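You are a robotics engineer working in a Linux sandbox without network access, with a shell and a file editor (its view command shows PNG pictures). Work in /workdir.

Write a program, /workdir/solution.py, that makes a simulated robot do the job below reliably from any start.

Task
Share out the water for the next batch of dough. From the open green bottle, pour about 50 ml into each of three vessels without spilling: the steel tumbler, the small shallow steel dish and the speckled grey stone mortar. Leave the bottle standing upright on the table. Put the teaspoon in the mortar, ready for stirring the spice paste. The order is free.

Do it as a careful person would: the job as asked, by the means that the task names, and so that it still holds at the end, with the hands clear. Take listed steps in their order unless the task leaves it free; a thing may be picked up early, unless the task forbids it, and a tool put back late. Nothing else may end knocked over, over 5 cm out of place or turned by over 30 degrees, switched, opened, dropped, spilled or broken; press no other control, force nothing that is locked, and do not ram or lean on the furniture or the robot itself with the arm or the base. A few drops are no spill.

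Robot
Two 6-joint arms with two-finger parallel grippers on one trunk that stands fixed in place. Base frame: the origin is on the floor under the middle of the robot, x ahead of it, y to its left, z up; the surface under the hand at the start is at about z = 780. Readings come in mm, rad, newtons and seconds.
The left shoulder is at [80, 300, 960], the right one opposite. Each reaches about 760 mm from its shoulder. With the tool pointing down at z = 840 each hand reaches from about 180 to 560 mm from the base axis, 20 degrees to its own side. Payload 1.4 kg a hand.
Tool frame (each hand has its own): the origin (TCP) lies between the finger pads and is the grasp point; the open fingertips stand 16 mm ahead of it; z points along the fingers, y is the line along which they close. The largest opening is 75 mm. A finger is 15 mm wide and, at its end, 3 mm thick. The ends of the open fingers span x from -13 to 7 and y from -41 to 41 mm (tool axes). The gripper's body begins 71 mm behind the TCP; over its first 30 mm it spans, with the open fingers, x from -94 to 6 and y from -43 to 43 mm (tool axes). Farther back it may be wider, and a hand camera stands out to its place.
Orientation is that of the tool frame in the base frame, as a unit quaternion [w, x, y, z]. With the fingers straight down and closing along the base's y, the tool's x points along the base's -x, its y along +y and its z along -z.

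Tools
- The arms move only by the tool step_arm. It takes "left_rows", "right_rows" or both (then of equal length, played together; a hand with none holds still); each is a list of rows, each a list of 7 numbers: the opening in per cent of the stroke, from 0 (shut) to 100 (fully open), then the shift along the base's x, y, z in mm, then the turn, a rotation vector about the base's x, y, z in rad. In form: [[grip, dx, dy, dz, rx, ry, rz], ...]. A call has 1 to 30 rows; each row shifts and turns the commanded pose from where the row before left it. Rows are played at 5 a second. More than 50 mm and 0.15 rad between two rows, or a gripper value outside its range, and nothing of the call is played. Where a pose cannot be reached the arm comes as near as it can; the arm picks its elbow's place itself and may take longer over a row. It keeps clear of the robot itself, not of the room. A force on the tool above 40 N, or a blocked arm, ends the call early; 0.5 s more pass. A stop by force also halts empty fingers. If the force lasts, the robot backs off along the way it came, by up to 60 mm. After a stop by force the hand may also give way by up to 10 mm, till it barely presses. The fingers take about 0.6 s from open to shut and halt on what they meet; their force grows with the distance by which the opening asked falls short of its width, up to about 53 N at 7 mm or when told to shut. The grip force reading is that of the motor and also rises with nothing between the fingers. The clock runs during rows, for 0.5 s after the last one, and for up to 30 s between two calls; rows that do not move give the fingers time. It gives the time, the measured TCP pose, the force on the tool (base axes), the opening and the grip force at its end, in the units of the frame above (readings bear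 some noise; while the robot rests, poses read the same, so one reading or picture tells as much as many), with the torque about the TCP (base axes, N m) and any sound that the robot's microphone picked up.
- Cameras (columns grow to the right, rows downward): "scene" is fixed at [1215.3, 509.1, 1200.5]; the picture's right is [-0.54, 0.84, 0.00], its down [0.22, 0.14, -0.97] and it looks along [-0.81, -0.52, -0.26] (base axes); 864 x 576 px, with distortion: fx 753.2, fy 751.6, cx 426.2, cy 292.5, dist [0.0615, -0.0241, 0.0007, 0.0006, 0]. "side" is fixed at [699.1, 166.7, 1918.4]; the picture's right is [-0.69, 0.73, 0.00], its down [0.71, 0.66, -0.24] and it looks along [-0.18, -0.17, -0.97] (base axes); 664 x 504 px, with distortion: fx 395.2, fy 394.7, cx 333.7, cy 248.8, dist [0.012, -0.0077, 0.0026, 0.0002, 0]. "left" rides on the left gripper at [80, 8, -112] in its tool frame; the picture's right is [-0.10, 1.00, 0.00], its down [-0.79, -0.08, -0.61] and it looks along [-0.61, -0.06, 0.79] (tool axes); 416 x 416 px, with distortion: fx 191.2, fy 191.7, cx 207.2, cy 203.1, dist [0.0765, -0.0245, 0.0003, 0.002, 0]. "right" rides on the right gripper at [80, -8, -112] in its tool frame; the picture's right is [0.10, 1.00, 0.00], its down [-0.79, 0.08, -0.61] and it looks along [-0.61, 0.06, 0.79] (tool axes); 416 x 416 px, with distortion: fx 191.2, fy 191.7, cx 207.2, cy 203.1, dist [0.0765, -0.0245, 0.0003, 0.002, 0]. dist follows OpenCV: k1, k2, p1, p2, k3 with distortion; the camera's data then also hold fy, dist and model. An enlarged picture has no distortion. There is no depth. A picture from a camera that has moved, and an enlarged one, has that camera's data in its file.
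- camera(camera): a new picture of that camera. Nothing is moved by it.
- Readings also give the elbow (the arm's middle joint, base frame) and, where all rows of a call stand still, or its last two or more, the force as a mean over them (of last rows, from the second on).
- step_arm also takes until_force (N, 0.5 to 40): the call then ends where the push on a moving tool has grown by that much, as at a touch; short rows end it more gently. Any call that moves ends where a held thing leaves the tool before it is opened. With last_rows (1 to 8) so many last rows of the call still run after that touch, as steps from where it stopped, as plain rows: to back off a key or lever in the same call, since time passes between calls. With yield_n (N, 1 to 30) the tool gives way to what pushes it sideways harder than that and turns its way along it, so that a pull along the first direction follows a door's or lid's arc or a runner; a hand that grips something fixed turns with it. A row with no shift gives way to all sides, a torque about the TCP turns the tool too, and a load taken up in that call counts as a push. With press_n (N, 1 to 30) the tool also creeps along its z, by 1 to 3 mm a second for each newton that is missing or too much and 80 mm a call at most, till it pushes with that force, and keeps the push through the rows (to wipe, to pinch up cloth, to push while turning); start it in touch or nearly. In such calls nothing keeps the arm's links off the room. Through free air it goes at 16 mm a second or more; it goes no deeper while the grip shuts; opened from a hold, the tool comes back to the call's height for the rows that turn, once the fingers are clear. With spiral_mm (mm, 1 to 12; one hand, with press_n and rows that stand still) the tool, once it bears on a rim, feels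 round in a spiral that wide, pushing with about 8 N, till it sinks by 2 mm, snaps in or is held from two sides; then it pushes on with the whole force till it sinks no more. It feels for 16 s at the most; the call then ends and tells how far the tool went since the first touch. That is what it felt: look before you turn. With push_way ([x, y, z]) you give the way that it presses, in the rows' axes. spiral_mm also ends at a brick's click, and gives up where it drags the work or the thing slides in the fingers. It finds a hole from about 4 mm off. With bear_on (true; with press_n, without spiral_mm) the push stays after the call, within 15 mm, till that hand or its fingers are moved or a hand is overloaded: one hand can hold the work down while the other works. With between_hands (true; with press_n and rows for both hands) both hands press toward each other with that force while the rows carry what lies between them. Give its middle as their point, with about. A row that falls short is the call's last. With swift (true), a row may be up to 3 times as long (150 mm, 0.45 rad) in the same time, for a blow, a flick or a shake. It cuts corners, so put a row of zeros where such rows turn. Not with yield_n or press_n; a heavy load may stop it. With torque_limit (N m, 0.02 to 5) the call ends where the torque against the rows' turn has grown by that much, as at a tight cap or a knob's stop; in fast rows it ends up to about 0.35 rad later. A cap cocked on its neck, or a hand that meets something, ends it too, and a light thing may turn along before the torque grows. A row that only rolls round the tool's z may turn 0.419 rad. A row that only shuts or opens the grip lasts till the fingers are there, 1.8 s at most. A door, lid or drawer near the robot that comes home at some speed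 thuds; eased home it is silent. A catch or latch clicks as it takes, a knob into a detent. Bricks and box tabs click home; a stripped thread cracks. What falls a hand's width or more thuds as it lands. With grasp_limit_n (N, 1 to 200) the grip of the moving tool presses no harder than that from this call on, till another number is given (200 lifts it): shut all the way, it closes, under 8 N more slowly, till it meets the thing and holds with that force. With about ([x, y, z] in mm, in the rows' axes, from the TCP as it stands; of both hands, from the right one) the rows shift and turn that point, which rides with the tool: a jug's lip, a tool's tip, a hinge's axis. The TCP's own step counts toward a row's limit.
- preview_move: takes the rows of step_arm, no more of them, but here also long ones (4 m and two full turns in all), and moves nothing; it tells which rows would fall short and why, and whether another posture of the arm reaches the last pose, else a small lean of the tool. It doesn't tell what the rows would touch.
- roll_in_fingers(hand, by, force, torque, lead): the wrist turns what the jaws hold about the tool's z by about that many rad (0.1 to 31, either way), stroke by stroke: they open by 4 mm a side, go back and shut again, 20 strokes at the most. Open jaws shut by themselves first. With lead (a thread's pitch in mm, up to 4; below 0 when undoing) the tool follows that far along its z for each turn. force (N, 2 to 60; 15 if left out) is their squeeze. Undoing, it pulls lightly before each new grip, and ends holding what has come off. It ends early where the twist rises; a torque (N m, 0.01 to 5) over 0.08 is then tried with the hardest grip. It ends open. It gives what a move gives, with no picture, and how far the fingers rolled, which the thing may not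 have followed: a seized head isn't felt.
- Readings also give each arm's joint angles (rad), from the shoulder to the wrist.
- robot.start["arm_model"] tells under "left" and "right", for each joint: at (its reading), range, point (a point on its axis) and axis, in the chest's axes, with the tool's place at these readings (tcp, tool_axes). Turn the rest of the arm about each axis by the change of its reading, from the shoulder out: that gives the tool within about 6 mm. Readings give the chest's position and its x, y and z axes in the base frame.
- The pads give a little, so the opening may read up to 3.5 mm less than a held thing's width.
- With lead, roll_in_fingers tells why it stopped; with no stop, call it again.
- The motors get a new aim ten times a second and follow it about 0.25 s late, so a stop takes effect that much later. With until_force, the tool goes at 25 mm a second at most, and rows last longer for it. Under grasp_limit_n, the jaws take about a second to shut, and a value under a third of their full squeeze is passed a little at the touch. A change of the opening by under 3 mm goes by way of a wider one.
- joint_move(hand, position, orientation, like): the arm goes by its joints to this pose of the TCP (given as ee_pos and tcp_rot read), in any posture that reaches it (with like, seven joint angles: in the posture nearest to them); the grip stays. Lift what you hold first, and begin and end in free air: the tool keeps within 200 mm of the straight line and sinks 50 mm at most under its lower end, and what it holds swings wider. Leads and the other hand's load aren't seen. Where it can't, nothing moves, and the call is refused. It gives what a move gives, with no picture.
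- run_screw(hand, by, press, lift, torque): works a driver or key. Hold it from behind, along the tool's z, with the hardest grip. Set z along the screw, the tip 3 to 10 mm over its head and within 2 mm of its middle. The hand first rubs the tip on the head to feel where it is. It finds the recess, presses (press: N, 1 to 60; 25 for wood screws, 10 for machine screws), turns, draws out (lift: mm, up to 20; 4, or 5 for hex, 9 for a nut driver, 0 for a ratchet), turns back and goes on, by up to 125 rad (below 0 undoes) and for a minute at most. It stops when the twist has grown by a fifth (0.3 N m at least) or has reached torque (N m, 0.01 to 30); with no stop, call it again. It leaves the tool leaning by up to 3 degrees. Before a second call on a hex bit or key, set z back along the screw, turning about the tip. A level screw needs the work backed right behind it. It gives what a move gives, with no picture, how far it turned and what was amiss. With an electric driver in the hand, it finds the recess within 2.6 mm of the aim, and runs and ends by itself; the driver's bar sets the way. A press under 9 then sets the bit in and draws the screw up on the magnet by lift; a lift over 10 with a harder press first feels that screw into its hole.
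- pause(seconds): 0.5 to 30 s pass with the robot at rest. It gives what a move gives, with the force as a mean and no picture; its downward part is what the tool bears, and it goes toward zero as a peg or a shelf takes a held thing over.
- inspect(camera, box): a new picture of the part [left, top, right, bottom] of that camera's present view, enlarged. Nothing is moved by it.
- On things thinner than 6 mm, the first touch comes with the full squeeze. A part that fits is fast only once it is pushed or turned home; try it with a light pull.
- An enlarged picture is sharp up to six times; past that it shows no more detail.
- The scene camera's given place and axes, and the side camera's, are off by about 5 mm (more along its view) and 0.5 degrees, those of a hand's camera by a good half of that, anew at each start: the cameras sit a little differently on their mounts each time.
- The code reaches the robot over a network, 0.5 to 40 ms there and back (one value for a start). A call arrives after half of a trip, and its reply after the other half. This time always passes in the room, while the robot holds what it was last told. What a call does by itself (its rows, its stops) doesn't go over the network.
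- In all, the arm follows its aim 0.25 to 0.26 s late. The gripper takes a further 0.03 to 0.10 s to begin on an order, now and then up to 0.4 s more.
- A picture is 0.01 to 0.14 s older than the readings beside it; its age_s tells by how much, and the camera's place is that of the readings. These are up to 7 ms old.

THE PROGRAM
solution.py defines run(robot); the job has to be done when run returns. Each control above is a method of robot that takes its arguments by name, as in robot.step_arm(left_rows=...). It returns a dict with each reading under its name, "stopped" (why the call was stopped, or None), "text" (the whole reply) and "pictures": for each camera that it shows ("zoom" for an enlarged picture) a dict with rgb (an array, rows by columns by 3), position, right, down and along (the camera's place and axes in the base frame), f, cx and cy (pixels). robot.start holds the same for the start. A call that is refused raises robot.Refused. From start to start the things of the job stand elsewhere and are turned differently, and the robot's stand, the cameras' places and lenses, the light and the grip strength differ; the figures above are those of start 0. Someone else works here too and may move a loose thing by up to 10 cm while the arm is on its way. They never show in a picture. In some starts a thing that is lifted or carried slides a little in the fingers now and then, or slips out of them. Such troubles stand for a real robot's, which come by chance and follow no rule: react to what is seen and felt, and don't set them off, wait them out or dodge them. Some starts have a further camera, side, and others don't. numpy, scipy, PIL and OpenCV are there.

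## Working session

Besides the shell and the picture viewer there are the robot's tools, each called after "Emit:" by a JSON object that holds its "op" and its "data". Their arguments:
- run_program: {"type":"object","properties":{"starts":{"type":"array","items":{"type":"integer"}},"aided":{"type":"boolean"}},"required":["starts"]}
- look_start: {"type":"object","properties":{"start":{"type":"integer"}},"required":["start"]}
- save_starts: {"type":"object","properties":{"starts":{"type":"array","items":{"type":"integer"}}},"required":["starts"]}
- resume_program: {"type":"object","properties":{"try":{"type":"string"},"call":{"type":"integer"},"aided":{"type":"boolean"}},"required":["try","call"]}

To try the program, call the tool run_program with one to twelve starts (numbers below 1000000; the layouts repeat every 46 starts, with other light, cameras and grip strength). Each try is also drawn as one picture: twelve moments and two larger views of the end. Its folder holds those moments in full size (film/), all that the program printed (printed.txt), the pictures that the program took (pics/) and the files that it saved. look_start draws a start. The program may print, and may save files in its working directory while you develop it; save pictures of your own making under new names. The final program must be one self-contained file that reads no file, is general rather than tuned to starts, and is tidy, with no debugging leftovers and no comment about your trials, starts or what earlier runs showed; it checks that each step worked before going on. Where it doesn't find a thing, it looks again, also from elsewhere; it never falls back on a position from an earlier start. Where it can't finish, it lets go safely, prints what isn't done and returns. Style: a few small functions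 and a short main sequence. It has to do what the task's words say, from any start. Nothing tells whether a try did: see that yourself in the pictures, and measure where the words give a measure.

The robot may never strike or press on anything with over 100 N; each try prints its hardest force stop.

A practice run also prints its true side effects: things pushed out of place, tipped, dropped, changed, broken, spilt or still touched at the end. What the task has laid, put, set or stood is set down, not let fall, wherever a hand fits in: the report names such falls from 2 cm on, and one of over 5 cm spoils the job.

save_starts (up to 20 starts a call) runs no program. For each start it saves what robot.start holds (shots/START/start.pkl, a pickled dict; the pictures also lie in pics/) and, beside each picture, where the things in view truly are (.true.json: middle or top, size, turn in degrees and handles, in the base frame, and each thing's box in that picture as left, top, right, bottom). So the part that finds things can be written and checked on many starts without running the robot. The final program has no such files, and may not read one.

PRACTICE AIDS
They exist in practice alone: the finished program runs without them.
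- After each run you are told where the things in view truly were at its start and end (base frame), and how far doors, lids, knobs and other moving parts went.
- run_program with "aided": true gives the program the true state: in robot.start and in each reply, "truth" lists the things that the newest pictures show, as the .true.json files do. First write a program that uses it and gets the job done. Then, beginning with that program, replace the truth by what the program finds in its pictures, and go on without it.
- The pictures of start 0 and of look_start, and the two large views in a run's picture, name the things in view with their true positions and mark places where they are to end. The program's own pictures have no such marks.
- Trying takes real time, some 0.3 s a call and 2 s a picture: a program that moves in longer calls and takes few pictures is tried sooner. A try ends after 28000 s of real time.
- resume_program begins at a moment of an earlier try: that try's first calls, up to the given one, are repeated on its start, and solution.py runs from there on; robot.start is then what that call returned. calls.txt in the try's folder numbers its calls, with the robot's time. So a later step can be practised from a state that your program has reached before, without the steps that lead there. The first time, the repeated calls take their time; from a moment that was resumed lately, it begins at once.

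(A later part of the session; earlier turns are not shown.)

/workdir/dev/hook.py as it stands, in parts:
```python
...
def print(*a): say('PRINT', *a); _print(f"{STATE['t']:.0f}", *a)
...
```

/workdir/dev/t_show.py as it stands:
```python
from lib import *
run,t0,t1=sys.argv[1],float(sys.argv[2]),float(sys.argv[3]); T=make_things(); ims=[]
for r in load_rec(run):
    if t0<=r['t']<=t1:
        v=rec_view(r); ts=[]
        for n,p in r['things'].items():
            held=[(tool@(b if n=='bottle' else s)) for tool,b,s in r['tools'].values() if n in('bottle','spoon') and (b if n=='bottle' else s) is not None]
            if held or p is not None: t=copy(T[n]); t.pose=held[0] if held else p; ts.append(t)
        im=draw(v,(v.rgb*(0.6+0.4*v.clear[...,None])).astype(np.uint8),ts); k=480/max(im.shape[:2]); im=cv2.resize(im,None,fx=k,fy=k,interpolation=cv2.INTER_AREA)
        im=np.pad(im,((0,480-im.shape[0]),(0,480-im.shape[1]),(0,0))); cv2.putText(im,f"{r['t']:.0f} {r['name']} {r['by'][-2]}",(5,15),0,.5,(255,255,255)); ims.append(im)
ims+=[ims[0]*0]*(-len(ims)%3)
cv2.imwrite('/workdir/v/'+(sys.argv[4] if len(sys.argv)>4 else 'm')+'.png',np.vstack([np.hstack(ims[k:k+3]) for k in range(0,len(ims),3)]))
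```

View /workdir/v/m.png

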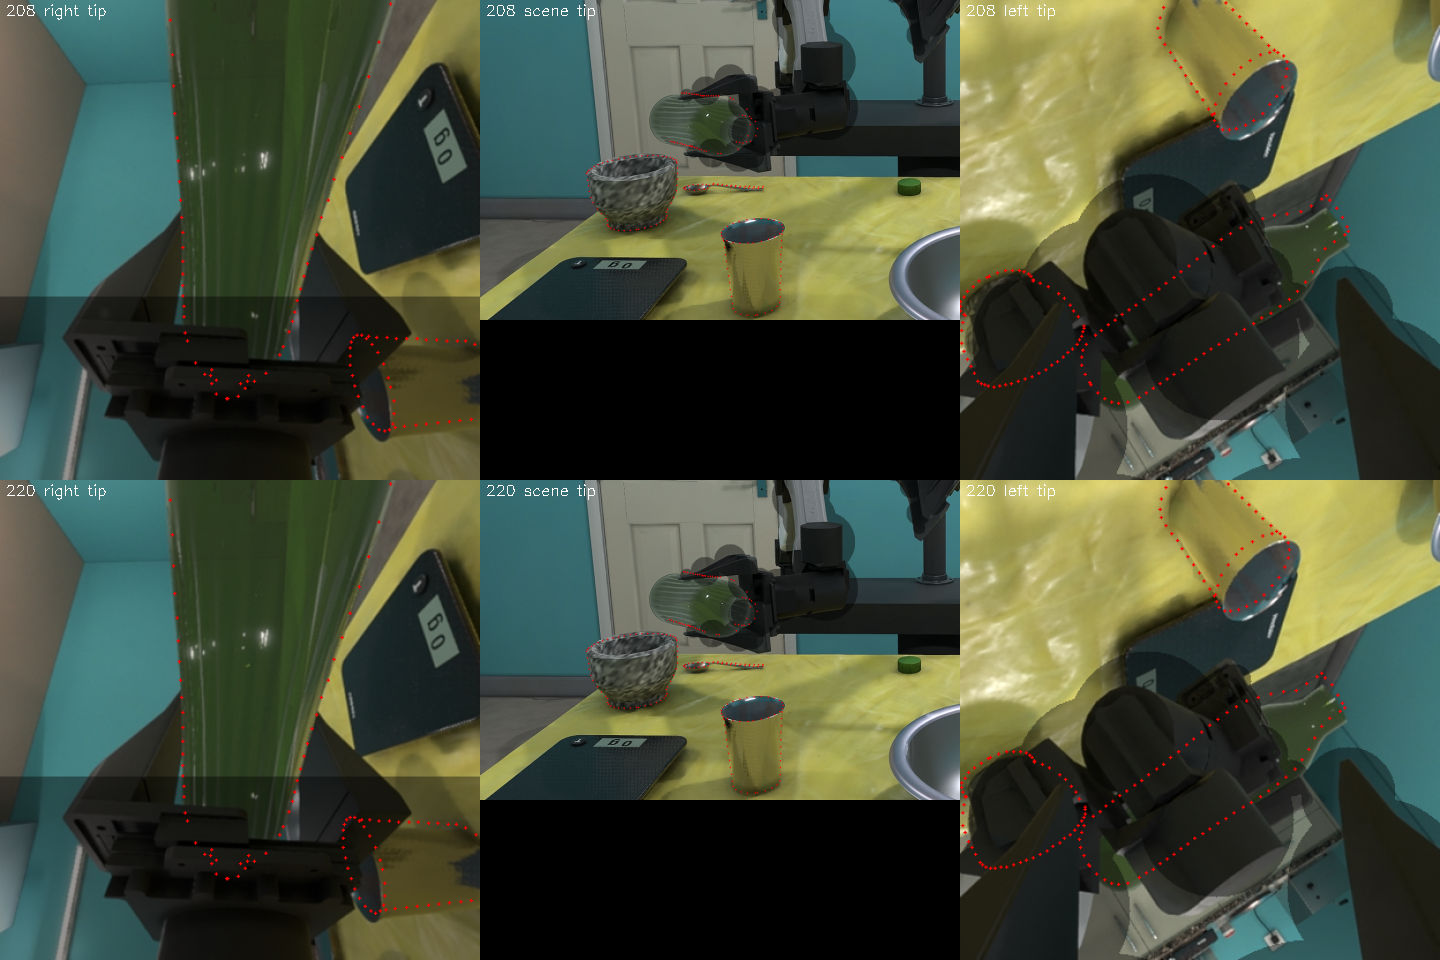

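View /workdir/v/m2.png

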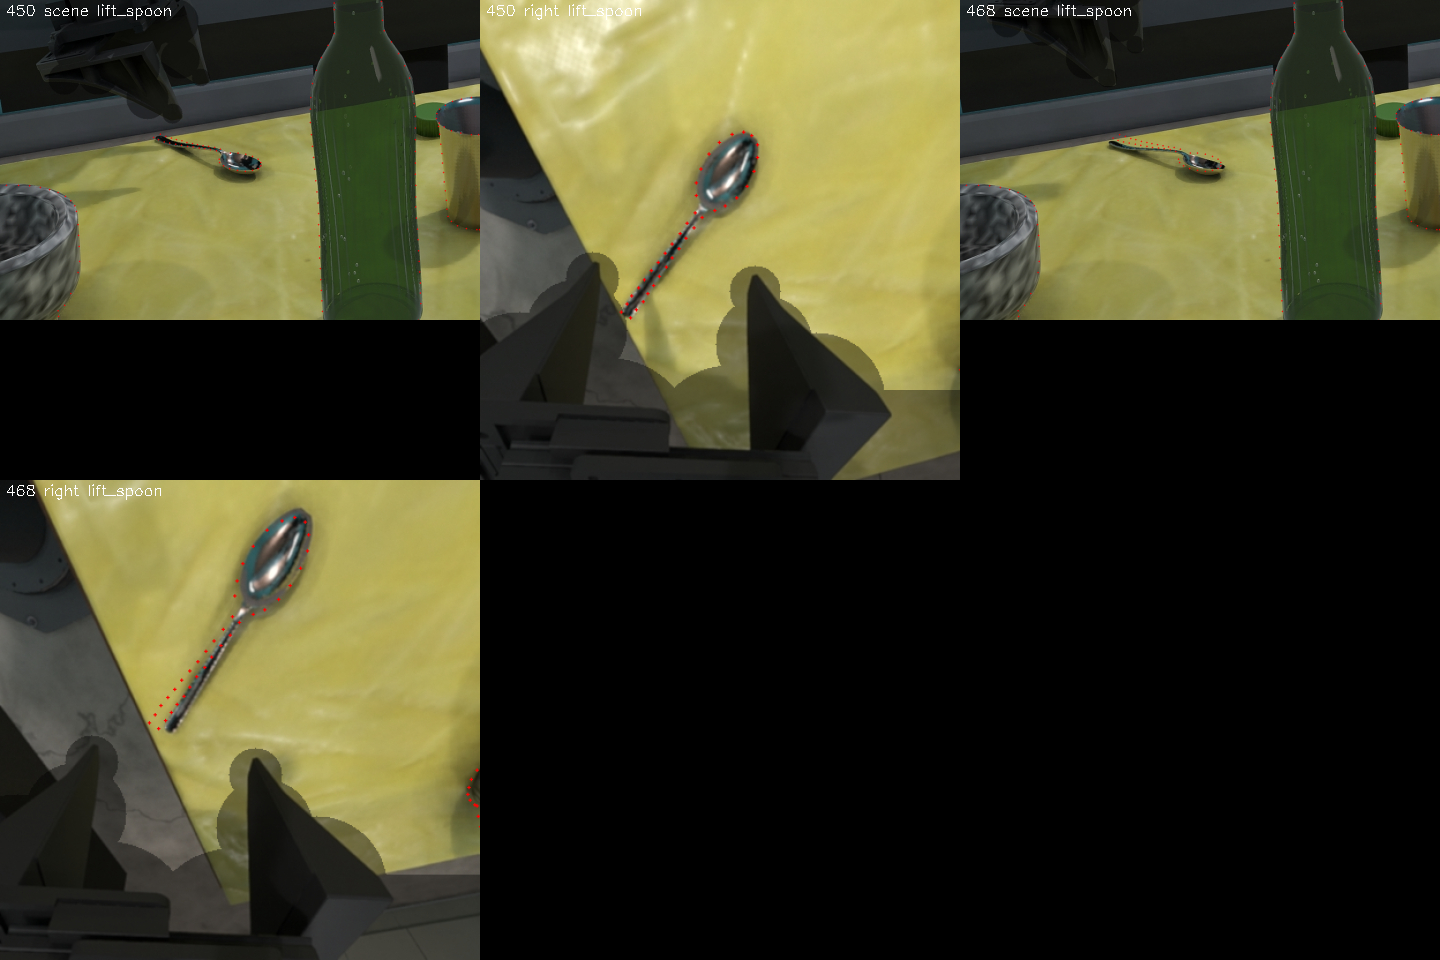

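```bash
cd /workdir && grep -B7 -A9 "PRINT mortar" runs/014_start7/log.txt | cut -c1-190; grep -B5 -A14 "PRINT spoon" runs/014_start7/log.txt | cut -c1-190; echo == 23;  grep -E "TIP|GAUGE|grip|jaws r 0" runs/014_start23/log.txt | sed -E 's/bottle \[[^]]*\] //; s/\|.*//; s/true \[[^]]*\]//' | cut -c1-110 | head -60
```

```text
92 GAUGE 179.8 eq tilt 91.84 call 53
105   settle l [ 327.2 -338.  1037.9] err(tool) [-1.2  1.8 -0.3] [-0.3 -0.1  0.2] bias [-0.1 -0.1 -1.6 -3.5  0.4 -1.3]
107   settle l [ 323.  -340.1  986. ] err(tool) [-1.2 -0.3  0.2] [ 0.1  0.1 -0.1] bias [-0.2 -0.3 -0.8 -3.3  0.2 -1.2]
107   slid by [-5.4  2.4] -5.1 score [121. 161.]
107   slid by [-22.3  -0.3] -4.9 score [ 91. 161.]
107   slid by [-47.3  -5.5] -5.1 score [ 56. 157.]
107   slid by [-56.   -1.9] -2.4 score [ 39. 135.]
110 PRINT mortar: the bottle is not to be seen in the hand
112   jaws r 100 75.0 [ 396.9 -425.   902.7] err(tool) [-0.3  0.5  0.7] [0.1 0.3 0.1] bias [0. 0. 0. 0. 0. 0.] call 65
116     waited 70.76
120   settle l [ 325.7 -339.7 1036.2] err(tool) [1.1 2.7 1. ] [-0.5  0.1 -0.1] bias [-0.2 -2.  -1.9 -2.1 -0.1 -0.8]
123   settle l [ 320.7 -340.4  984.3] err(tool) [ 1.2  1.1 -0.1] [-0.   0.3 -0.2] bias [-0.2 -0.1 -0.6 -3.5 -0.  -1.2]
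123   slid by [0.1 2.6] -4.2 score [128. 175.]
123   slid by [-6.8  2.9] -3.3 score [110. 159.]
123   slid by [-41.2  -2.3] -2.9 score [ 69. 159.]
123   slid by [-75.9  -5.3] -2.0 score [ 45. 156.]
123 grip bottle [ 337.3 -336.7  981.1] tilt 83.08 slide [-0.9  6.7] -4.3 true [332.0, -331.0, 977.0] yaw 85.0 tilt 82 z [917.0, 1038.0] | mortar [ 457.5 -291.8  823.8] tilt 0.0 votes 0.70 tr
583   jaws r 0 2.3 [ 249.8 -306.5  795.3] err(tool) [ 2.6  0.6 -6.6] [ 0.2  0.7 -0. ] bias [ 0.1  0.5  0.5 -0.7  0.3  0.1] call 433
584 lift_spoon right 37
595   settle r [ 465.4 -350.5  995.5] err(tool) [ 3.3 -0.1  1.3] [-0.4  0.1 -0.3] bias [ 0.1  0.5  0.5 -0.7  0.3  0.1]
595 examine 1.6 mortar [ 455.9 -292.1  823.8] tilt 0.0 votes 1.16 true [452.0, -289.0, 825.0] yaw -145.0 tilt 0 z [780.0, 870.0] off [ 0.4  0.8 -0.1  0.2  2.5  1.8]
595   slid by [-25.3  -8.6] -11.9 score [-12.  43.]
595 PRINT spoon: the spoon has slid in the fingers
601   jaws l 100 74.9 [ 416.6   20.  1077.8] err(tool) [ 3.5 -1.7 -0.9] [ 0.2  0.6 -0.6] bias [0. 0. 0. 0. 0. 0.] call 444
606   settle r [ 460.7 -308.1  991.1] err(tool) [ 1.  -0.9  2.1] [ 0.4 -0.  -0.3] bias [ 0.1 -0.5 -0.1 -0.3  0.4 -0.2]
606 examine 1.8 mortar [ 457.1 -290.8  823.8] tilt 0.0 votes 1.17 true [452.0, -289.0, 825.0] yaw -145.0 tilt 0 z [780.0, 870.0] off [ 0.4  0.8 -0.   0.2  2.6  1.9]
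606   slid by [-0.4  3.2] 7.1 score [15. 37.]
611   settle r [ 460.8 -302.9  995.6] err(tool) [-0.7 -0.7 -0.8] [-0.1 -0.1  0.5] bias [ 0.2 -0.  -0.2  0.3  0.6  0.6]
616   settle r [ 463.3 -305.   922.8] err(tool) [-4.1  0.9  0.4] [-0.1 -0.9  0.1] bias [-0.1  1.4  0.4 -0.5 -0.9  0.2]
620   settle r [ 466.1 -314.2  910.9] err(tool) [-15.8   0.8   5.2] [ 0.4 -4.9  1.1] bias [ 1.5  3.   1.2  1.1 -4.   0.1]
622   jaws r 40.0 30.2 [ 450.8 -289.2  876.8] err(tool) [28.4 -3.9  0.6] [ 0.4  3.4 -3.1] bias [ 1.5  3.   1.2  1.1 -4.   0.1] call 466
625   jaws r 100 75.1 [ 451.5 -285.   956.1] err(tool) [43.   1.   7.4] [ 1.9  3.7 -5.5] bias [ 1.5  3.   1.2  1.1 -4.   0.1] call 468
625 in mortar True true [454.0, -308.0, 850.0] yaw 103.0 tilt 45 z [795.0, 905.0] true [452.0, -289.0, 825.0] yaw -145.0 tilt 0 z [780.0, 870.0]
637 PRINT real 2839 Ll 180 m 175 mx Ll m 138 m 123 t 93 t 76 d 33 d 34 d 22 Sr in=True
== 23
69   jaws r 0 32.1 [ 295.  -129.8 1026.8] err(tool) [-1.2  0.4  0.1] [ 0.  -0.7  0.2] bias [-0.2  0.4  0.2 -0.
95   jaws r 0 32.0 [ 281.9 -137.9 1026.5] err(tool) [-0.9  1.4  0.4] [-0.2 -0.6 -0.2] bias [-0.2  0.4  0.2 -0.
103 grip tilt 0.47 slide [102.   87.7] -34.6  yaw 21.0 tilt 1 z [907.0, 1162.0] 
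106 grip tilt 1.16 slide [101.   88.6] -34.0  yaw 21.0 tilt 2 z [799.0, 1056.0] 
134   jaws r 0 71.6 [ 478.3 -134.5  893.6] err(tool) [-1.8 -0.4  2. ] [-0.2 -0.2  0.1] bias [-0.3 -0.1 -0.6  1
146 grip tilt 0.16 slide [ 3.2 -0.6] -0.1  yaw 38.0 tilt 1 z [986.0, 1241.0] 
146 GAUGE 182.8 eq tilt 91.73 call 122
157 grip tilt 83.42 slide [0.4 0.1] 2.6  yaw -2.0 tilt 83 z [924.0, 1056.0] 
160 grip tilt 88.24 slide [-1.3 -5.2] -0.9  yaw -4.0 tilt 88 z [897.0, 1004.0] 
163 grip tilt 89.45 slide [-0.6 -4.6] -0.7  yaw -8.0 tilt 90 z [896.0, 999.0] 
171 grip tilt 92.18 slide [ 0.6 -4.9] -0.9  yaw -10.0 tilt 93 z [895.0, 1007.0] 
175 TIP mortar right want 92.00 reached 92.18 spin -75 head 80 h 65 call 151
182 grip tilt 1.98 slide [ 4.6 -2.8] -2.4  yaw 38.0 tilt 3 z [983.0, 1241.0] 
182 GAUGE 154.5 eq tilt 92.82 call 159
192 grip tilt 82.74 slide [  6.6 -14.8] -3.1  yaw -3.0 tilt 83 z [926.0, 1057.0] 
196 TIP mortar right want 92.84 reached None spin -75 head 80 h 65 call 168
207 grip tilt 1.80 slide [ 11.7 -13.2] -1.3  yaw 43.0 tilt 1 z [905.0, 1161.0] 
210 grip tilt 2.82 slide [ 13.3 -18.8] 1.8  yaw 43.0 tilt 3 z [802.0, 1060.0] 
232   jaws r 0 71.9 [ 535.2 -115.   893.1] err(tool) [-1.1 -0.4 -0.2] [0.2 0.1 0.1] bias [-0.1 -0.1 -0.7  1.8 
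247 grip tilt 82.68 slide [0.3 0.1] 0.7  yaw -5.0 tilt 82 z [930.0, 1054.0] 
251 grip tilt 88.77 slide [-0.2 -2.8] -1.1  yaw -7.0 tilt 89 z [902.0, 999.0] 
260 grip tilt 92.66 slide [ 1.1 -2.3] -1.5  yaw -10.0 tilt 93 z [899.0, 1003.0] 
264 TIP mortar right want 92.86 reached 92.66 spin -75 head 80 h 65 call 231
270 grip tilt 0.54 slide [3.6 2.4] -1.6  yaw 18.0 tilt 2 z [983.0, 1240.0] 
270 GAUGE 145.6 eq tilt 93.16 call 239
281 grip tilt 81.75 slide [ 7.2 -1.7] -6.0  yaw -3.0 tilt 82 z [929.0, 1053.0] 
284 grip tilt 88.99 slide [ 6.9 -2.1] -6.0  yaw -9.0 tilt 89 z [900.0, 993.0] 
293 grip tilt 92.20 slide [ 8.8 -1.6] -8.6  yaw -7.0 tilt 92 z [903.0, 1003.0] 
298 TIP mortar right want 93.00 reached 92.2 spin -75 head 80 h 65 call 263
304 grip tilt 0.47 slide [13.3  5.8] -8.7  yaw 17.0 tilt 1 z [977.0, 1233.0] 
304 GAUGE 146.6 eq tilt 93.12 call 271
315 grip tilt 81.45 slide [15.4  2.5] -15.2  yaw 9.0 tilt 81 z [927.0, 1051.0] 
319 TIP mortar right want 92.58 reached None spin -75 head 90 h 65 call 281
331 grip tilt 0.59 slide [20.1  4.4] -14.3  yaw 22.0 tilt 1 z [904.0, 1159.0] 
334 grip tilt 1.02 slide [19.6  5.3] -13.3  yaw 22.0 tilt 0 z [806.0, 1060.0] 
357   jaws r 0 71.1 [ 542.9 -109.2  889.8] err(tool) [ 2.4 -0.3 -1.5] [0.1 0.3 0.1] bias [ 0.3  0.2 -0.4  1.1 
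373 grip tilt 83.10 slide [-7.1  3. ] 0.4  yaw -6.0 tilt 82 z [930.0, 1050.0] 
376 grip tilt 89.11 slide [-4.5  1. ] -0.4  yaw -8.0 tilt 89 z [903.0, 996.0] 
384 grip tilt 92.83 slide [-2.9  1. ] -0.6  yaw -10.0 tilt 92 z [900.0, 999.0] 
388 TIP mortar right want 92.58 reached 92.83 spin -75 head 80 h 65 call 346
394 grip tilt 1.21 slide [-3.1  7.1] 0.9  yaw 15.0 tilt 0 z [987.0, 1241.0] 
394 GAUGE 143.6 eq tilt 93.23 call 354
405 grip tilt 81.94 slide [-1.4  3.5] -1.4  yaw -3.0 tilt 81 z [912.0, 1036.0] 
408 grip tilt 89.13 slide [0.3 2.6] -2.6  yaw -7.0 tilt 89 z [886.0, 978.0] 
418 grip tilt 92.92 slide [2.1 2.6] -3.0  yaw -10.0 tilt 93 z [885.0, 985.0] 
421 TIP mortar right want 93.05 reached 92.92 spin -75 head 80 h 48 call 378
427 grip tilt 1.40 slide [2.8 7.3] -1.8  yaw 16.0 tilt 1 z [984.0, 1240.0] 
427 GAUGE 141.6 eq tilt 93.30 call 386
438 grip tilt 82.71 slide [1.2 4.8] -1.4  yaw -6.0 tilt 82 z [928.0, 1049.0] 
440 grip tilt 88.51 slide [1.6 2.2] -2.9  yaw -7.0 tilt 88 z [903.0, 998.0] 
443 grip tilt 89.22 slide [2.3 2.4] -2.7  yaw -9.0 tilt 89 z [903.0, 993.0] 
452 grip tilt 93.14 slide [1.8 2.6] -3.2  yaw -10.0 tilt 93 z [904.0, 1006.0] 
456 TIP mortar right want 93.09 reached 93.14 spin -75 head 80 h 65 call 414
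462 grip tilt 0.59 slide [7.2 9.8] -3.0  yaw 16.0 tilt 1 z [975.0, 1231.0] 
462 GAUGE 132.2 eq tilt 93.63 call 421
476 grip tilt 82.67 slide [9.3 5.2] -4.1  yaw -6.0 tilt 83 z [906.0, 1025.0] 
480 grip tilt 88.98 slide [10.   5.3] -4.0  yaw -9.0 tilt 89 z [880.0, 971.0] 
489 grip tilt 93.99 slide [8.7 5.8] -4.2  yaw -10.0 tilt 94 z [878.0, 985.0] 
494 TIP tumbler right want 93.89 reached 93.99 spin -75 head 80 h 34 call 446
501 grip tilt 1.36 slide [8.8 9.7] -5.1  yaw 15.0 tilt 2 z [988.0, 1245.0] 
```

```bash
cd /workdir && cat > dev/t_dose3.py <<'EOF'
import re,glob,sys,numpy as np
for f in sorted(glob.glob(f'/workdir/runs/{sys.argv[1]}/log.txt')):
    L=open(f).read().split('\n'); t=[]; cur=None; w=None
    print(f.split('/')[3])
    for l in L:
        m=re.search(r'    tilt (\S+) aim (\S+)',l)
        if m: t.append((float(m[1]),float(m[2])))
        m=re.search(r'waited (\S+)',l)
        if m: w=float(m[1])
        m=re.search(r'TIP (\w)\w+ (\w)\w+ want (\S+) reached (\S+) spin (\S+) head (\S+) h (\S+)',l)
        if m:
            if m[4]!='None': cur=f"  {m[1]}{m[2]} sp{m[5]:>4} hd{m[6]:>4} want {m[3]} steps "+' '.join(f'{a-float(m[3]):+.2f}' for a,b in t)+f" lag {t[-1][1]-t[-1][0]:+.1f} w {w-float(m[3]):+.2f} seen {float(m[4])-float(m[3]):+.2f}"; r=float(m[4])
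            t=[]
        m=re.search(r'GAUGE (\S+) eq tilt (\S+)',l)
        if m and cur: print(cur,f'V {m[1]} lead {float(m[2])-r:+.2f}'); cur=None
EOF
python3 dev/t_dose3.py '014*'
```

```text
014_start10
  mr sp -75 hd  90 want 91.93 steps -1.59 -1.15 -0.50 -0.50 +0.12 +0.12 lag -0.1 w +0.25 seen +0.17 V 166.9 lead +0.24
  mr sp -75 hd  90 want 93.20 steps -1.69 -1.03 -0.87 -0.02 -0.02 -0.02 lag -0.2 w -0.02 seen -0.08 V 136.7 lead +0.35
  tr sp  90 hd -10 want 93.71 steps -0.79 -0.79 -0.63 -0.06 -0.06 -0.06 lag -1.0 w -0.06 seen -0.06 V 120.8 lead +0.38
  tr sp  90 hd -20 want 94.60 steps -1.12 -0.27 -0.27 -0.27 -0.27 -0.43 lag -1.1 w -0.43 seen -0.43 V 101.0 lead +0.59
  tr sp  90 hd -20 want 94.62 steps -1.17 -0.83 -0.18 -0.20 -0.20 +0.03 lag -0.9 w +0.03 seen +0.03 V 90.0 lead +0.55
  dr sp  60 hd -30 want 97.59 steps -1.49 -0.96 -0.45 -0.23 +0.10 +0.10 lag -0.6 w +0.10 seen +0.11 V 44.9 lead +1.11
014_start12
  mr sp -75 hd  60 want 92.04 steps -1.42 -1.07 -0.60 -0.18 -0.26 -0.26 lag +0.2 w -0.26 seen -0.26 V 178.8 lead +0.09
  mr sp -75 hd  60 want 93.45 steps -1.74 -0.96 -0.18 -0.18 -0.18 -0.18 lag -0.1 w -0.14 seen -0.51 V 147.1 lead +0.16
  mr sp -75 hd  60 want 93.37 steps -1.99 -0.91 -0.60 -0.33 +0.12 +0.12 lag -0.3 w +0.12 seen -0.13 V 134.2 lead +0.32
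  tr sp -90 hd 150 want 93.81 steps -1.95 -1.36 -0.26 -0.26 -0.25 +0.60 lag -0.5 w +0.52 seen +0.52 V 100.5 lead +0.45
  tr sp -90 hd 150 want 94.86 steps -1.82 -0.74 -0.74 +0.03 -0.07 -0.07 lag +0.0 w +0.03 seen +0.03 V 82.6 lead +0.61
  dr sp  75 hd -40 want 98.71 steps -1.02 -1.02 -0.42 -0.41 -0.09 -0.09 lag -0.3 w -0.09 seen -0.08 V 43.4 lead +0.40
  dr sp  75 hd -40 want 99.80 steps -1.85 -0.88 -0.70 +0.08 +0.08 +0.08 lag -0.4 w +0.02 seen +0.09 V 31.2 lead +1.12
014_start13
  mr sp -90 hd  70 want 92.07 steps -1.35 -0.71 -0.71 -0.17 -0.17 -0.17 lag -0.2 w -0.17 seen -0.17 V 160.5 lead +0.69
  mr sp -90 hd  70 want 92.88 steps -1.61 -0.96 -0.15 -0.15 -0.15 -0.15 lag -0.2 w -0.15 seen -0.15 V 140.1 lead +0.62
  mr sp -90 hd  70 want 92.98 steps -2.06 -0.66 -0.66 -0.39 -0.03 -0.03 lag +0.0 w -0.03 seen -0.03 V 134.2 lead +0.61
  tr sp -90 hd 120 want 93.81 steps -1.78 -0.91 -0.70 -0.22 +0.14 +0.18 lag -0.3 w +0.18 seen +0.18 V 105.4 lead +0.61
  tr sp -90 hd 120 want 94.70 steps -1.66 -1.08 -0.42 -0.02 -0.02 -0.06 lag -0.2 w -0.02 seen -0.02 V 88.1 lead +0.60
  dr sp  75 hd -30 want 97.89 steps -1.56 -0.72 -0.72 -0.04 -0.04 -0.04 lag -0.4 w -0.04 seen +0.02 V 48.9 lead +0.33
  dr sp  75 hd -30 want 99.06 steps -1.48 -0.78 -0.48 -0.26 -0.26 +0.14 lag -0.4 w +0.14 seen +0.17 V 38.0 lead +0.62
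014_start19
  mr sp -90 hd 110 want 92.02 steps -2.31 -1.25 -0.50 -0.50 -0.14 +0.30 lag +0.5 w +0.30 seen +0.30 V 165.4 lead +0.07
  mr sp -90 hd 110 want 93.45 steps -2.13 -1.43 -0.54 -0.35 -0.06 -0.06 lag +0.6 w -0.06 seen -0.06 V 139.1 lead -0.01
  mr sp -90 hd 110 want 93.64 steps -1.51 -0.98 -0.31 -0.47 -0.20 +0.38 lag -0.3 w +0.38 seen +0.38 V 117.8 lead +0.12
  tr sp -90 hd 130 want 94.59 steps -2.04 -1.14 -0.57 -0.20 -0.20 +0.45 lag -0.2 w +0.44 seen +0.45 V 86.6 lead +0.30
  tr sp -90 hd 130 want 95.79 steps -2.33 -0.94 -0.22 -0.22 -0.21 -0.20 lag +0.2 w -0.08 seen -0.08 V 66.7 lead +0.60
  dr sp -75 hd 100 want 102.88 steps -1.43 -0.89 -0.55 -0.76 -0.03 -0.03 lag -0.3 w -0.02 seen -0.02 V 17.8 lead +2.30
014_start23
  mr sp -75 hd  80 want 92.00 steps -2.30 -1.16 -0.62 +0.21 +0.21 +0.21 lag -0.1 w +0.21 seen +0.18 V 154.5 lead +0.64
  mr sp -75 hd  80 want 92.86 steps -1.90 -0.75 -0.41 -0.44 -0.10 -0.10 lag +0.3 w -0.10 seen -0.20 V 145.6 lead +0.50
  mr sp -75 hd  80 want 93.00 steps -2.02 -0.67 -0.60 -0.18 -0.16 -0.11 lag +0.1 w -0.11 seen -0.80 V 146.6 lead +0.92
  mr sp -75 hd  80 want 92.58 steps -1.80 -0.96 -0.36 -0.36 +0.11 +0.29 lag -0.6 w +0.29 seen +0.25 V 143.6 lead +0.40
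  mr sp -75 hd  80 want 93.05 steps -1.60 -1.06 -0.23 -0.22 -0.20 -0.04 lag -0.4 w -0.04 seen -0.13 V 141.6 lead +0.38
  mr sp -75 hd  80 want 93.09 steps -2.53 -0.55 -0.47 -0.47 -0.03 -0.03 lag +0.2 w +0.19 seen +0.05 V 132.2 lead +0.49
  tr sp -75 hd  80 want 93.89 steps -1.54 -1.02 -0.36 -0.43 +0.26 +0.26 lag -0.5 w +0.14 seen +0.10 V 107.4 lead +0.54
  tr sp -75 hd  80 want 94.85 steps -1.67 -0.88 -0.12 -0.12 -0.12 -0.12 lag -0.6 w -0.12 seen -0.08 V 89.1 lead +0.47
  tr sp -75 hd  80 want 95.02 steps -1.44 -0.56 -0.56 -0.56 +0.19 +0.19 lag -0.7 w +0.19 seen +0.14 V 77.7 lead +0.57
  dr sp -75 hd 110 want 99.62 steps -1.29 -0.95 -0.76 -0.20 -0.20 +0.27 lag -0.8 w +0.27 seen +0.16 V 34.6 lead +0.60
  dr sp -75 hd 120 want 100.42 steps -1.52 -0.59 -0.59 -0.35 -0.13 -0.13 lag -0.2 w -0.13 seen -0.21 V 25.5 lead +2.14
014_start24
  mr sp -90 hd  90 want 91.98 steps -1.54 -0.69 -0.62 -0.33 +0.01 +0.01 lag +0.1 w +0.01 seen +0.01 V 168.9 lead +0.27
  mr sp -90 hd  90 want 93.22 steps -1.70 -1.01 -0.60 -0.10 -0.10 -0.10 lag +0.0 w +0.08 seen +0.08 V 136.2 lead +0.19
  tr sp -90 hd 140 want 93.73 steps -1.37 -1.37 -0.19 -0.19 -0.12 -0.12 lag +0.2 w -0.12 seen -0.12 V 121.8 lead +0.39
  tr sp -90 hd 140 want 94.85 steps -1.72 -1.28 -0.40 -0.40 -0.11 -0.11 lag -0.0 w -0.11 seen -0.11 V 101.0 lead +0.02
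  tr sp -90 hd 140 want 95.21 steps -1.95 -0.77 -0.42 -0.42 +0.02 +0.09 lag -0.2 w +0.09 seen +0.09 V 82.6 lead +0.20
  dr sp  75 hd -40 want 98.71 steps -2.13 -0.49 -0.49 -0.53 +0.15 +0.06 lag -0.4 w +0.06 seen +0.06 V 42.9 lead +0.34
  dr sp  75 hd -40 want 99.87 steps -1.49 -0.75 -0.75 -0.03 -0.03 -0.03 lag -0.1 w -0.03 seen +0.00 V 33.6 lead +0.69
014_start31
  mr sp -90 hd 100 want 92.07 steps -2.55 -1.25 -0.90 +0.13 +0.13 +0.13 lag +0.8 w +0.13 seen +0.11 V 161.9 lead +0.35
  mr sp -90 hd 100 want 93.22 steps -2.39 -1.39 -0.39 -0.39 -0.10 -0.01 lag +1.1 w -0.01 seen -0.03 V 140.6 lead +0.14
  mr sp -90 hd 100 want 93.44 steps -2.61 -1.00 -0.64 -0.20 -0.25 +0.20 lag +0.3 w +0.20 seen +0.20 V 127.7 lead +0.14
  tr sp -75 hd  90 want 94.07 steps -1.60 -0.48 -0.48 -0.48 +0.04 +0.04 lag -0.6 w -0.04 seen +0.01 V 101.5 lead +0.67
  tr sp -75 hd  90 want 94.91 steps -1.51 -0.85 -0.34 -0.41 +0.21 +0.21 lag -0.8 w +0.21 seen +0.24 V 73.7 lead +0.79
  dr sp  75 hd -50 want 100.41 steps -1.81 -1.13 +0.09 +0.09 +0.09 +0.09 lag -0.3 w +0.09 seen +0.01 V 38.0 lead -0.57
  dr sp  75 hd -50 want 102.48 steps -1.51 -1.04 -0.29 -0.34 +0.10 +0.10 lag -0.1 w +0.10 seen +0.13 V 25.0 lead -0.09
014_start4
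  mr sp -90 hd  90 want 92.12 steps -2.45 -0.73 -0.73 -0.21 -0.21 -0.21 lag +0.9 w -0.21 seen -0.20 V 176.8 lead +0.03
  mr sp -90 hd  90 want 93.59 steps -1.87 -0.83 -0.32 -0.25 -0.25 +0.49 lag -0.7 w +0.49 seen +0.48 V 128.7 lead -0.32
  tr sp -90 hd  40 want 94.03 steps -2.33 -0.72 -0.87 +0.00 +0.00 +0.00 lag +0.2 w +0.00 seen +0.00 V 117.3 lead +0.13
  tr sp -90 hd  40 want 95.41 steps -1.96 -0.87 -0.27 -0.27 +0.09 +0.09 lag -1.0 w +0.09 seen +0.09 V 87.6 lead -0.20
  tr sp -90 hd  40 want 95.75 steps -1.03 -0.37 -0.44 -0.44 +0.36 +0.36 lag -1.8 w +0.18 seen +0.18 V 72.2 lead +0.09
  dr sp -75 hd 130 want 100.94 steps -0.86 -0.86 -0.51 -0.15 -0.15 -0.15 lag -0.2 w -0.15 seen -0.11 V 24.5 lead +1.86
014_start5
  mr sp -90 hd  90 want 92.05 steps -1.28 -1.34 -0.43 -0.08 -0.08 -0.08 lag -0.7 w -0.03 seen -0.02 V 152.5 lead +0.87
  mr sp -90 hd 100 want 92.68 steps -1.44 -0.89 -0.44 -0.44 -0.37 +0.41 lag -0.5 w +0.41 seen +0.41 V 127.7 lead +0.69
  tr sp -90 hd 110 want 94.07 steps -1.61 -1.23 -0.36 -0.36 -0.36 +0.55 lag -0.4 w +0.58 seen +0.58 V 95.5 lead +0.33
  tr sp -90 hd 100 want 95.14 steps -1.86 -0.88 -0.40 -0.40 +0.23 +0.23 lag -0.5 w +0.23 seen +0.24 V 83.6 lead +0.08
  dr sp  75 hd -50 want 98.56 steps -2.27 -0.79 -0.79 +0.31 +0.23 +0.23 lag -0.0 w +0.23 seen +0.25 V 46.4 lead -0.21
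  dr sp  75 hd -50 want 100.27 steps -1.52 -1.27 -0.53 -0.24 +0.01 +0.01 lag +0.1 w +0.01 seen +0.02 V 36.0 lead -0.14
014_start6
  mr sp  75 hd -50 want 91.91 steps -1.58 -0.76 -0.94 -0.24 -0.24 +0.27 lag -0.3 w +0.27 seen +0.39 V 173.3 lead -0.22
  mr sp  75 hd -50 want 93.63 steps -1.24 -0.66 -0.66 +0.54 +0.54 +0.54 lag -1.3 w +0.54 seen +0.62 V 120.8 lead -0.22
  tr sp  90 hd -30 want 94.43 steps -0.77 -0.69 -0.41 -0.41 -0.18 -0.18 lag -1.2 w -0.18 seen -0.18 V 108.4 lead +0.24
  tr sp  90 hd -30 want 95.69 steps -1.41 -0.51 -0.51 -0.51 +0.01 +0.01 lag -0.5 w +0.01 seen +0.01 V 73.2 lead +0.26
  dr sp  75 hd -10 want 100.59 steps -0.94 -0.94 -0.82 -0.36 +0.31 +0.31 lag -0.9 w +0.31 seen +0.27 V 31.2 lead +0.15
  dr sp  75 hd -10 want 101.94 steps -1.33 -0.58 -0.58 -0.12 -0.27 -0.25 lag -0.9 w -0.25 seen -0.37 V 27.4 lead +0.16
014_start7
  ml sp -90 hd  20 want 92.11 steps -1.80 -0.99 -0.29 -0.29 -0.04 -0.04 lag -0.4 w -0.04 seen -0.04 V 174.8 lead -0.05
  ml sp -90 hd  20 want 93.65 steps -1.78 -0.96 -0.47 -0.31 +0.17 +0.17 lag -0.5 w +0.25 seen +0.25 V 137.6 lead -0.47
  ml sp -90 hd  20 want 94.15 steps -1.69 -1.10 -0.45 -0.17 -0.17 +0.06 lag -0.2 w +0.22 seen +0.22 V 122.8 lead -0.41
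  tl sp -90 hd  20 want 94.33 steps -1.14 -1.14 -0.40 -0.40 +0.20 +0.36 lag -0.8 w +0.36 seen +0.36 V 93.0 lead +0.39
  tl sp -90 hd  20 want 95.44 steps -1.28 -0.97 -0.38 -0.30 +0.03 +0.11 lag -0.6 w +0.11 seen +0.12 V 75.7 lead +0.27
  dl sp  60 hd -70 want 99.99 steps -1.65 -1.13 -0.23 -0.23 -0.19 +0.15 lag -0.4 w +0.07 seen -0.02 V 32.6 lead +0.77
  dl sp  60 hd -70 want 100.71 steps -1.68 -1.14 -0.42 -0.34 -0.17 -0.17 lag +0.4 w -0.17 seen -0.23 V 33.6 lead +0.08
  dl sp  60 hd -70 want 101.41 steps -2.09 -1.16 -0.53 -0.28 -0.12 -0.12 lag +0.1 w -0.12 seen -0.09 V 21.6 lead +2.39
014_start9
  mr sp -90 hd  90 want 91.97 steps -1.76 -1.07 -0.61 -0.21 -0.15 +0.19 lag -0.3 w +0.25 seen +0.26 V 164.4 lead +0.20
  mr sp -90 hd  90 want 93.26 steps -2.31 -0.99 -0.53 +0.22 +0.22 +0.22 lag -0.1 w +0.22 seen +0.22 V 129.2 lead +0.25
  tr sp -90 hd  50 want 94.01 steps -1.79 -1.17 +0.23 +0.23 +0.23 +0.23 lag -1.2 w +0.23 seen +0.23 V 105.4 lead +0.36
  tr sp -90 hd  50 want 95.15 steps -1.00 -0.96 -0.47 -0.05 -0.05 -0.05 lag -1.2 w -0.05 seen -0.05 V 86.6 lead +0.24
  tr sp -90 hd  50 want 95.35 steps -1.69 -0.01 -0.16 -0.16 -0.16 -0.16 lag -1.4 w -0.16 seen -0.16 V 80.1 lead +0.40
  dr sp -75 hd 120 want 99.15 steps -2.01 -0.80 -0.66 -0.18 +0.01 +0.00 lag -0.2 w +0.00 seen -0.03 V 41.0 lead +0.29
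  dr sp -75 hd 120 want 100.37 steps -1.70 -1.30 -0.58 -0.17 -0.17 +0.30 lag -0.3 w +0.30 seen +0.30 V 30.7 lead +0.43
```

```bash
cd /workdir && tail -12 runs/013_start2/log.txt | cut -c1-170; for f in runs/01[34]*/log.txt; do echo $f $(grep -A1 -B1 "lift_spoon" $f | grep -E "jaws|lift_spoon" | sed -E 's/.*jaws . 0 ([0-9.]+).*/\1/; s/.*lift_spoon (.).* /\1/' | tr '\n' ' ') $(sed -n '/lift_spoon/,$p' $f | grep "slid by" | sed -E 's/.*slid by//' | tr '\n' ' ') $(grep "in mortar" $f | tail -1 | sed -E 's/.*(tilt [0-9]+ z [^]]*\]) true.*/\1/'); done; python3 dev/t_show.py 014_start7 594 607
```

```text
521 PRINT spoon: no hand can get at the spoon
524   jaws r 100 75.0 [ 282.3 -463.3 1206. ] err(tool) [-5.5  0.4 -6. ] [ 0.  -0.9 -0. ] bias [ 0.1 -0.5 -0.7 -0.4  0.  -0. ] call 352
526   jaws l 100 75.0 [ 288.5  465.6 1194.6] err(tool) [ 1.9  0.6 -0.5] [-0.   0.4  0. ] bias [0. 0. 0. 0. 0. 0.] call 354
526 PRINT spoon: no hand can get at the spoon
529   jaws r 100 75.0 [ 282.2 -463.4 1206. ] err(tool) [-5.5  0.3 -6. ] [ 0.  -0.9 -0. ] bias [ 0.1 -0.5 -0.7 -0.4  0.  -0. ] call 356
531   jaws l 100 75.0 [ 288.5  465.6 1194.5] err(tool) [ 2.   0.6 -0.5] [-0.   0.4  0. ] bias [0. 0. 0. 0. 0. 0.] call 358
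531 PRINT spoon: no hand can get at the spoon
534   jaws r 100 75.0 [ 282.2 -463.4 1206. ] err(tool) [-5.5  0.3 -6. ] [ 0.  -0.9 -0. ] bias [ 0.1 -0.5 -0.7 -0.4  0.  -0. ] call 360
536   jaws l 100 75.0 [ 288.5  465.6 1194.5] err(tool) [ 2.   0.6 -0.5] [-0.   0.4  0. ] bias [0. 0. 0. 0. 0. 0.] call 362
536 PRINT spoon: no hand can get at the spoon
536 PRINT Not done: spoon
536 PRINT real 1455 Lr 179 m 164 m 133 t 105 t 81 d 36 d 26 Sr Sr in=False in=False
runs/013_start17/log.txt 8.0 r36 [ 6.9 16. ] 1.3 score [ -8. 132.] tilt 51 z [797.0, 916.0]
runs/013_start18/log.txt 7.1 r15 8.4 r36 [10.2 -6.2] -2.3 score [44. 93.] tilt 130 z [801.0, 919.0]
runs/013_start2/log.txt 2.0 r64 7.6 r33 [1.4 1. ] -0.9 score [128. 149.] tilt 50 z [799.0, 915.0]
runs/013_start28/log.txt 7.3 r15 8.3 r36 [ 4.9 -1.9] -0.3 score [ 74. 100.] tilt 49 z [798.0, 914.0]
runs/013_start3/log.txt 2.3 r80 [-11. -1.6] 7.3 score [-4. 29.] tilt 48 z [798.0, 912.0]
runs/013_start33/log.txt 7.1 r9 [3.1 3.9] -0.1 score [41. 98.] tilt 46 z [798.0, 910.0]
runs/013_start35/log.txt 7.6 r36 [5.4 5.4] 3.7 score [ 63. 118.] tilt 55 z [797.0, 922.0]
runs/013_start46/log.txt 7.6 r36 [-1.2 1.5] 3.9 score [78. 99.] tilt 52 z [798.0, 918.0]
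runs/014_start10/log.txt 8.0 r36 [-1.5 7.9] 3.4 score [ 86. 125.] tilt 49 z [798.0, 913.0]
runs/014_start12/log.txt 7.1 r9 [ 4.6 -1. ] 2.7 score [41. 67.] tilt 45 z [797.0, 907.0]
runs/014_start13/log.txt 7.8 r35 [7.4 2.4] 2.9 score [39. 84.] tilt 54 z [796.0, 919.0]
runs/014_start19/log.txt 7.4 r30 [0.4 1. ] 1.3 score [118. 129.] tilt 51 z [799.0, 916.0]
runs/014_start23/log.txt
runs/014_start24/log.txt 7.9 r36 [-2.3 6.9] 2.2 score [ 70. 130.] tilt 49 z [798.0, 914.0]
runs/014_start31/log.txt 7.7 r36 [-1.7 1.1] 0.0 score [ 85. 111.] tilt 51 z [797.0, 917.0]
runs/014_start4/log.txt 7.9 r36 [1.1 0.6] -0.8 score [ 94. 106.] tilt 49 z [799.0, 914.0]
runs/014_start5/log.txt 7.2 r15 7.4 r30 [1.1 3.4] 0.6 score [ 73. 132.] tilt 52 z [797.0, 917.0]
runs/014_start6/log.txt 7.9 r36 [-2.9 3.9] 0.3 score [ 59. 132.] tilt 51 z [799.0, 916.0]
runs/014_start7/log.txt 2.3 r37 [-25.3 -8.6] -11.9 score [-12. 43.] [-0.4 3.2] 7.1 score [15. 37.] tilt 45 z [795.0, 905.0]
runs/014_start9/log.txt tilt 0 z [780.0, 794.0]
```

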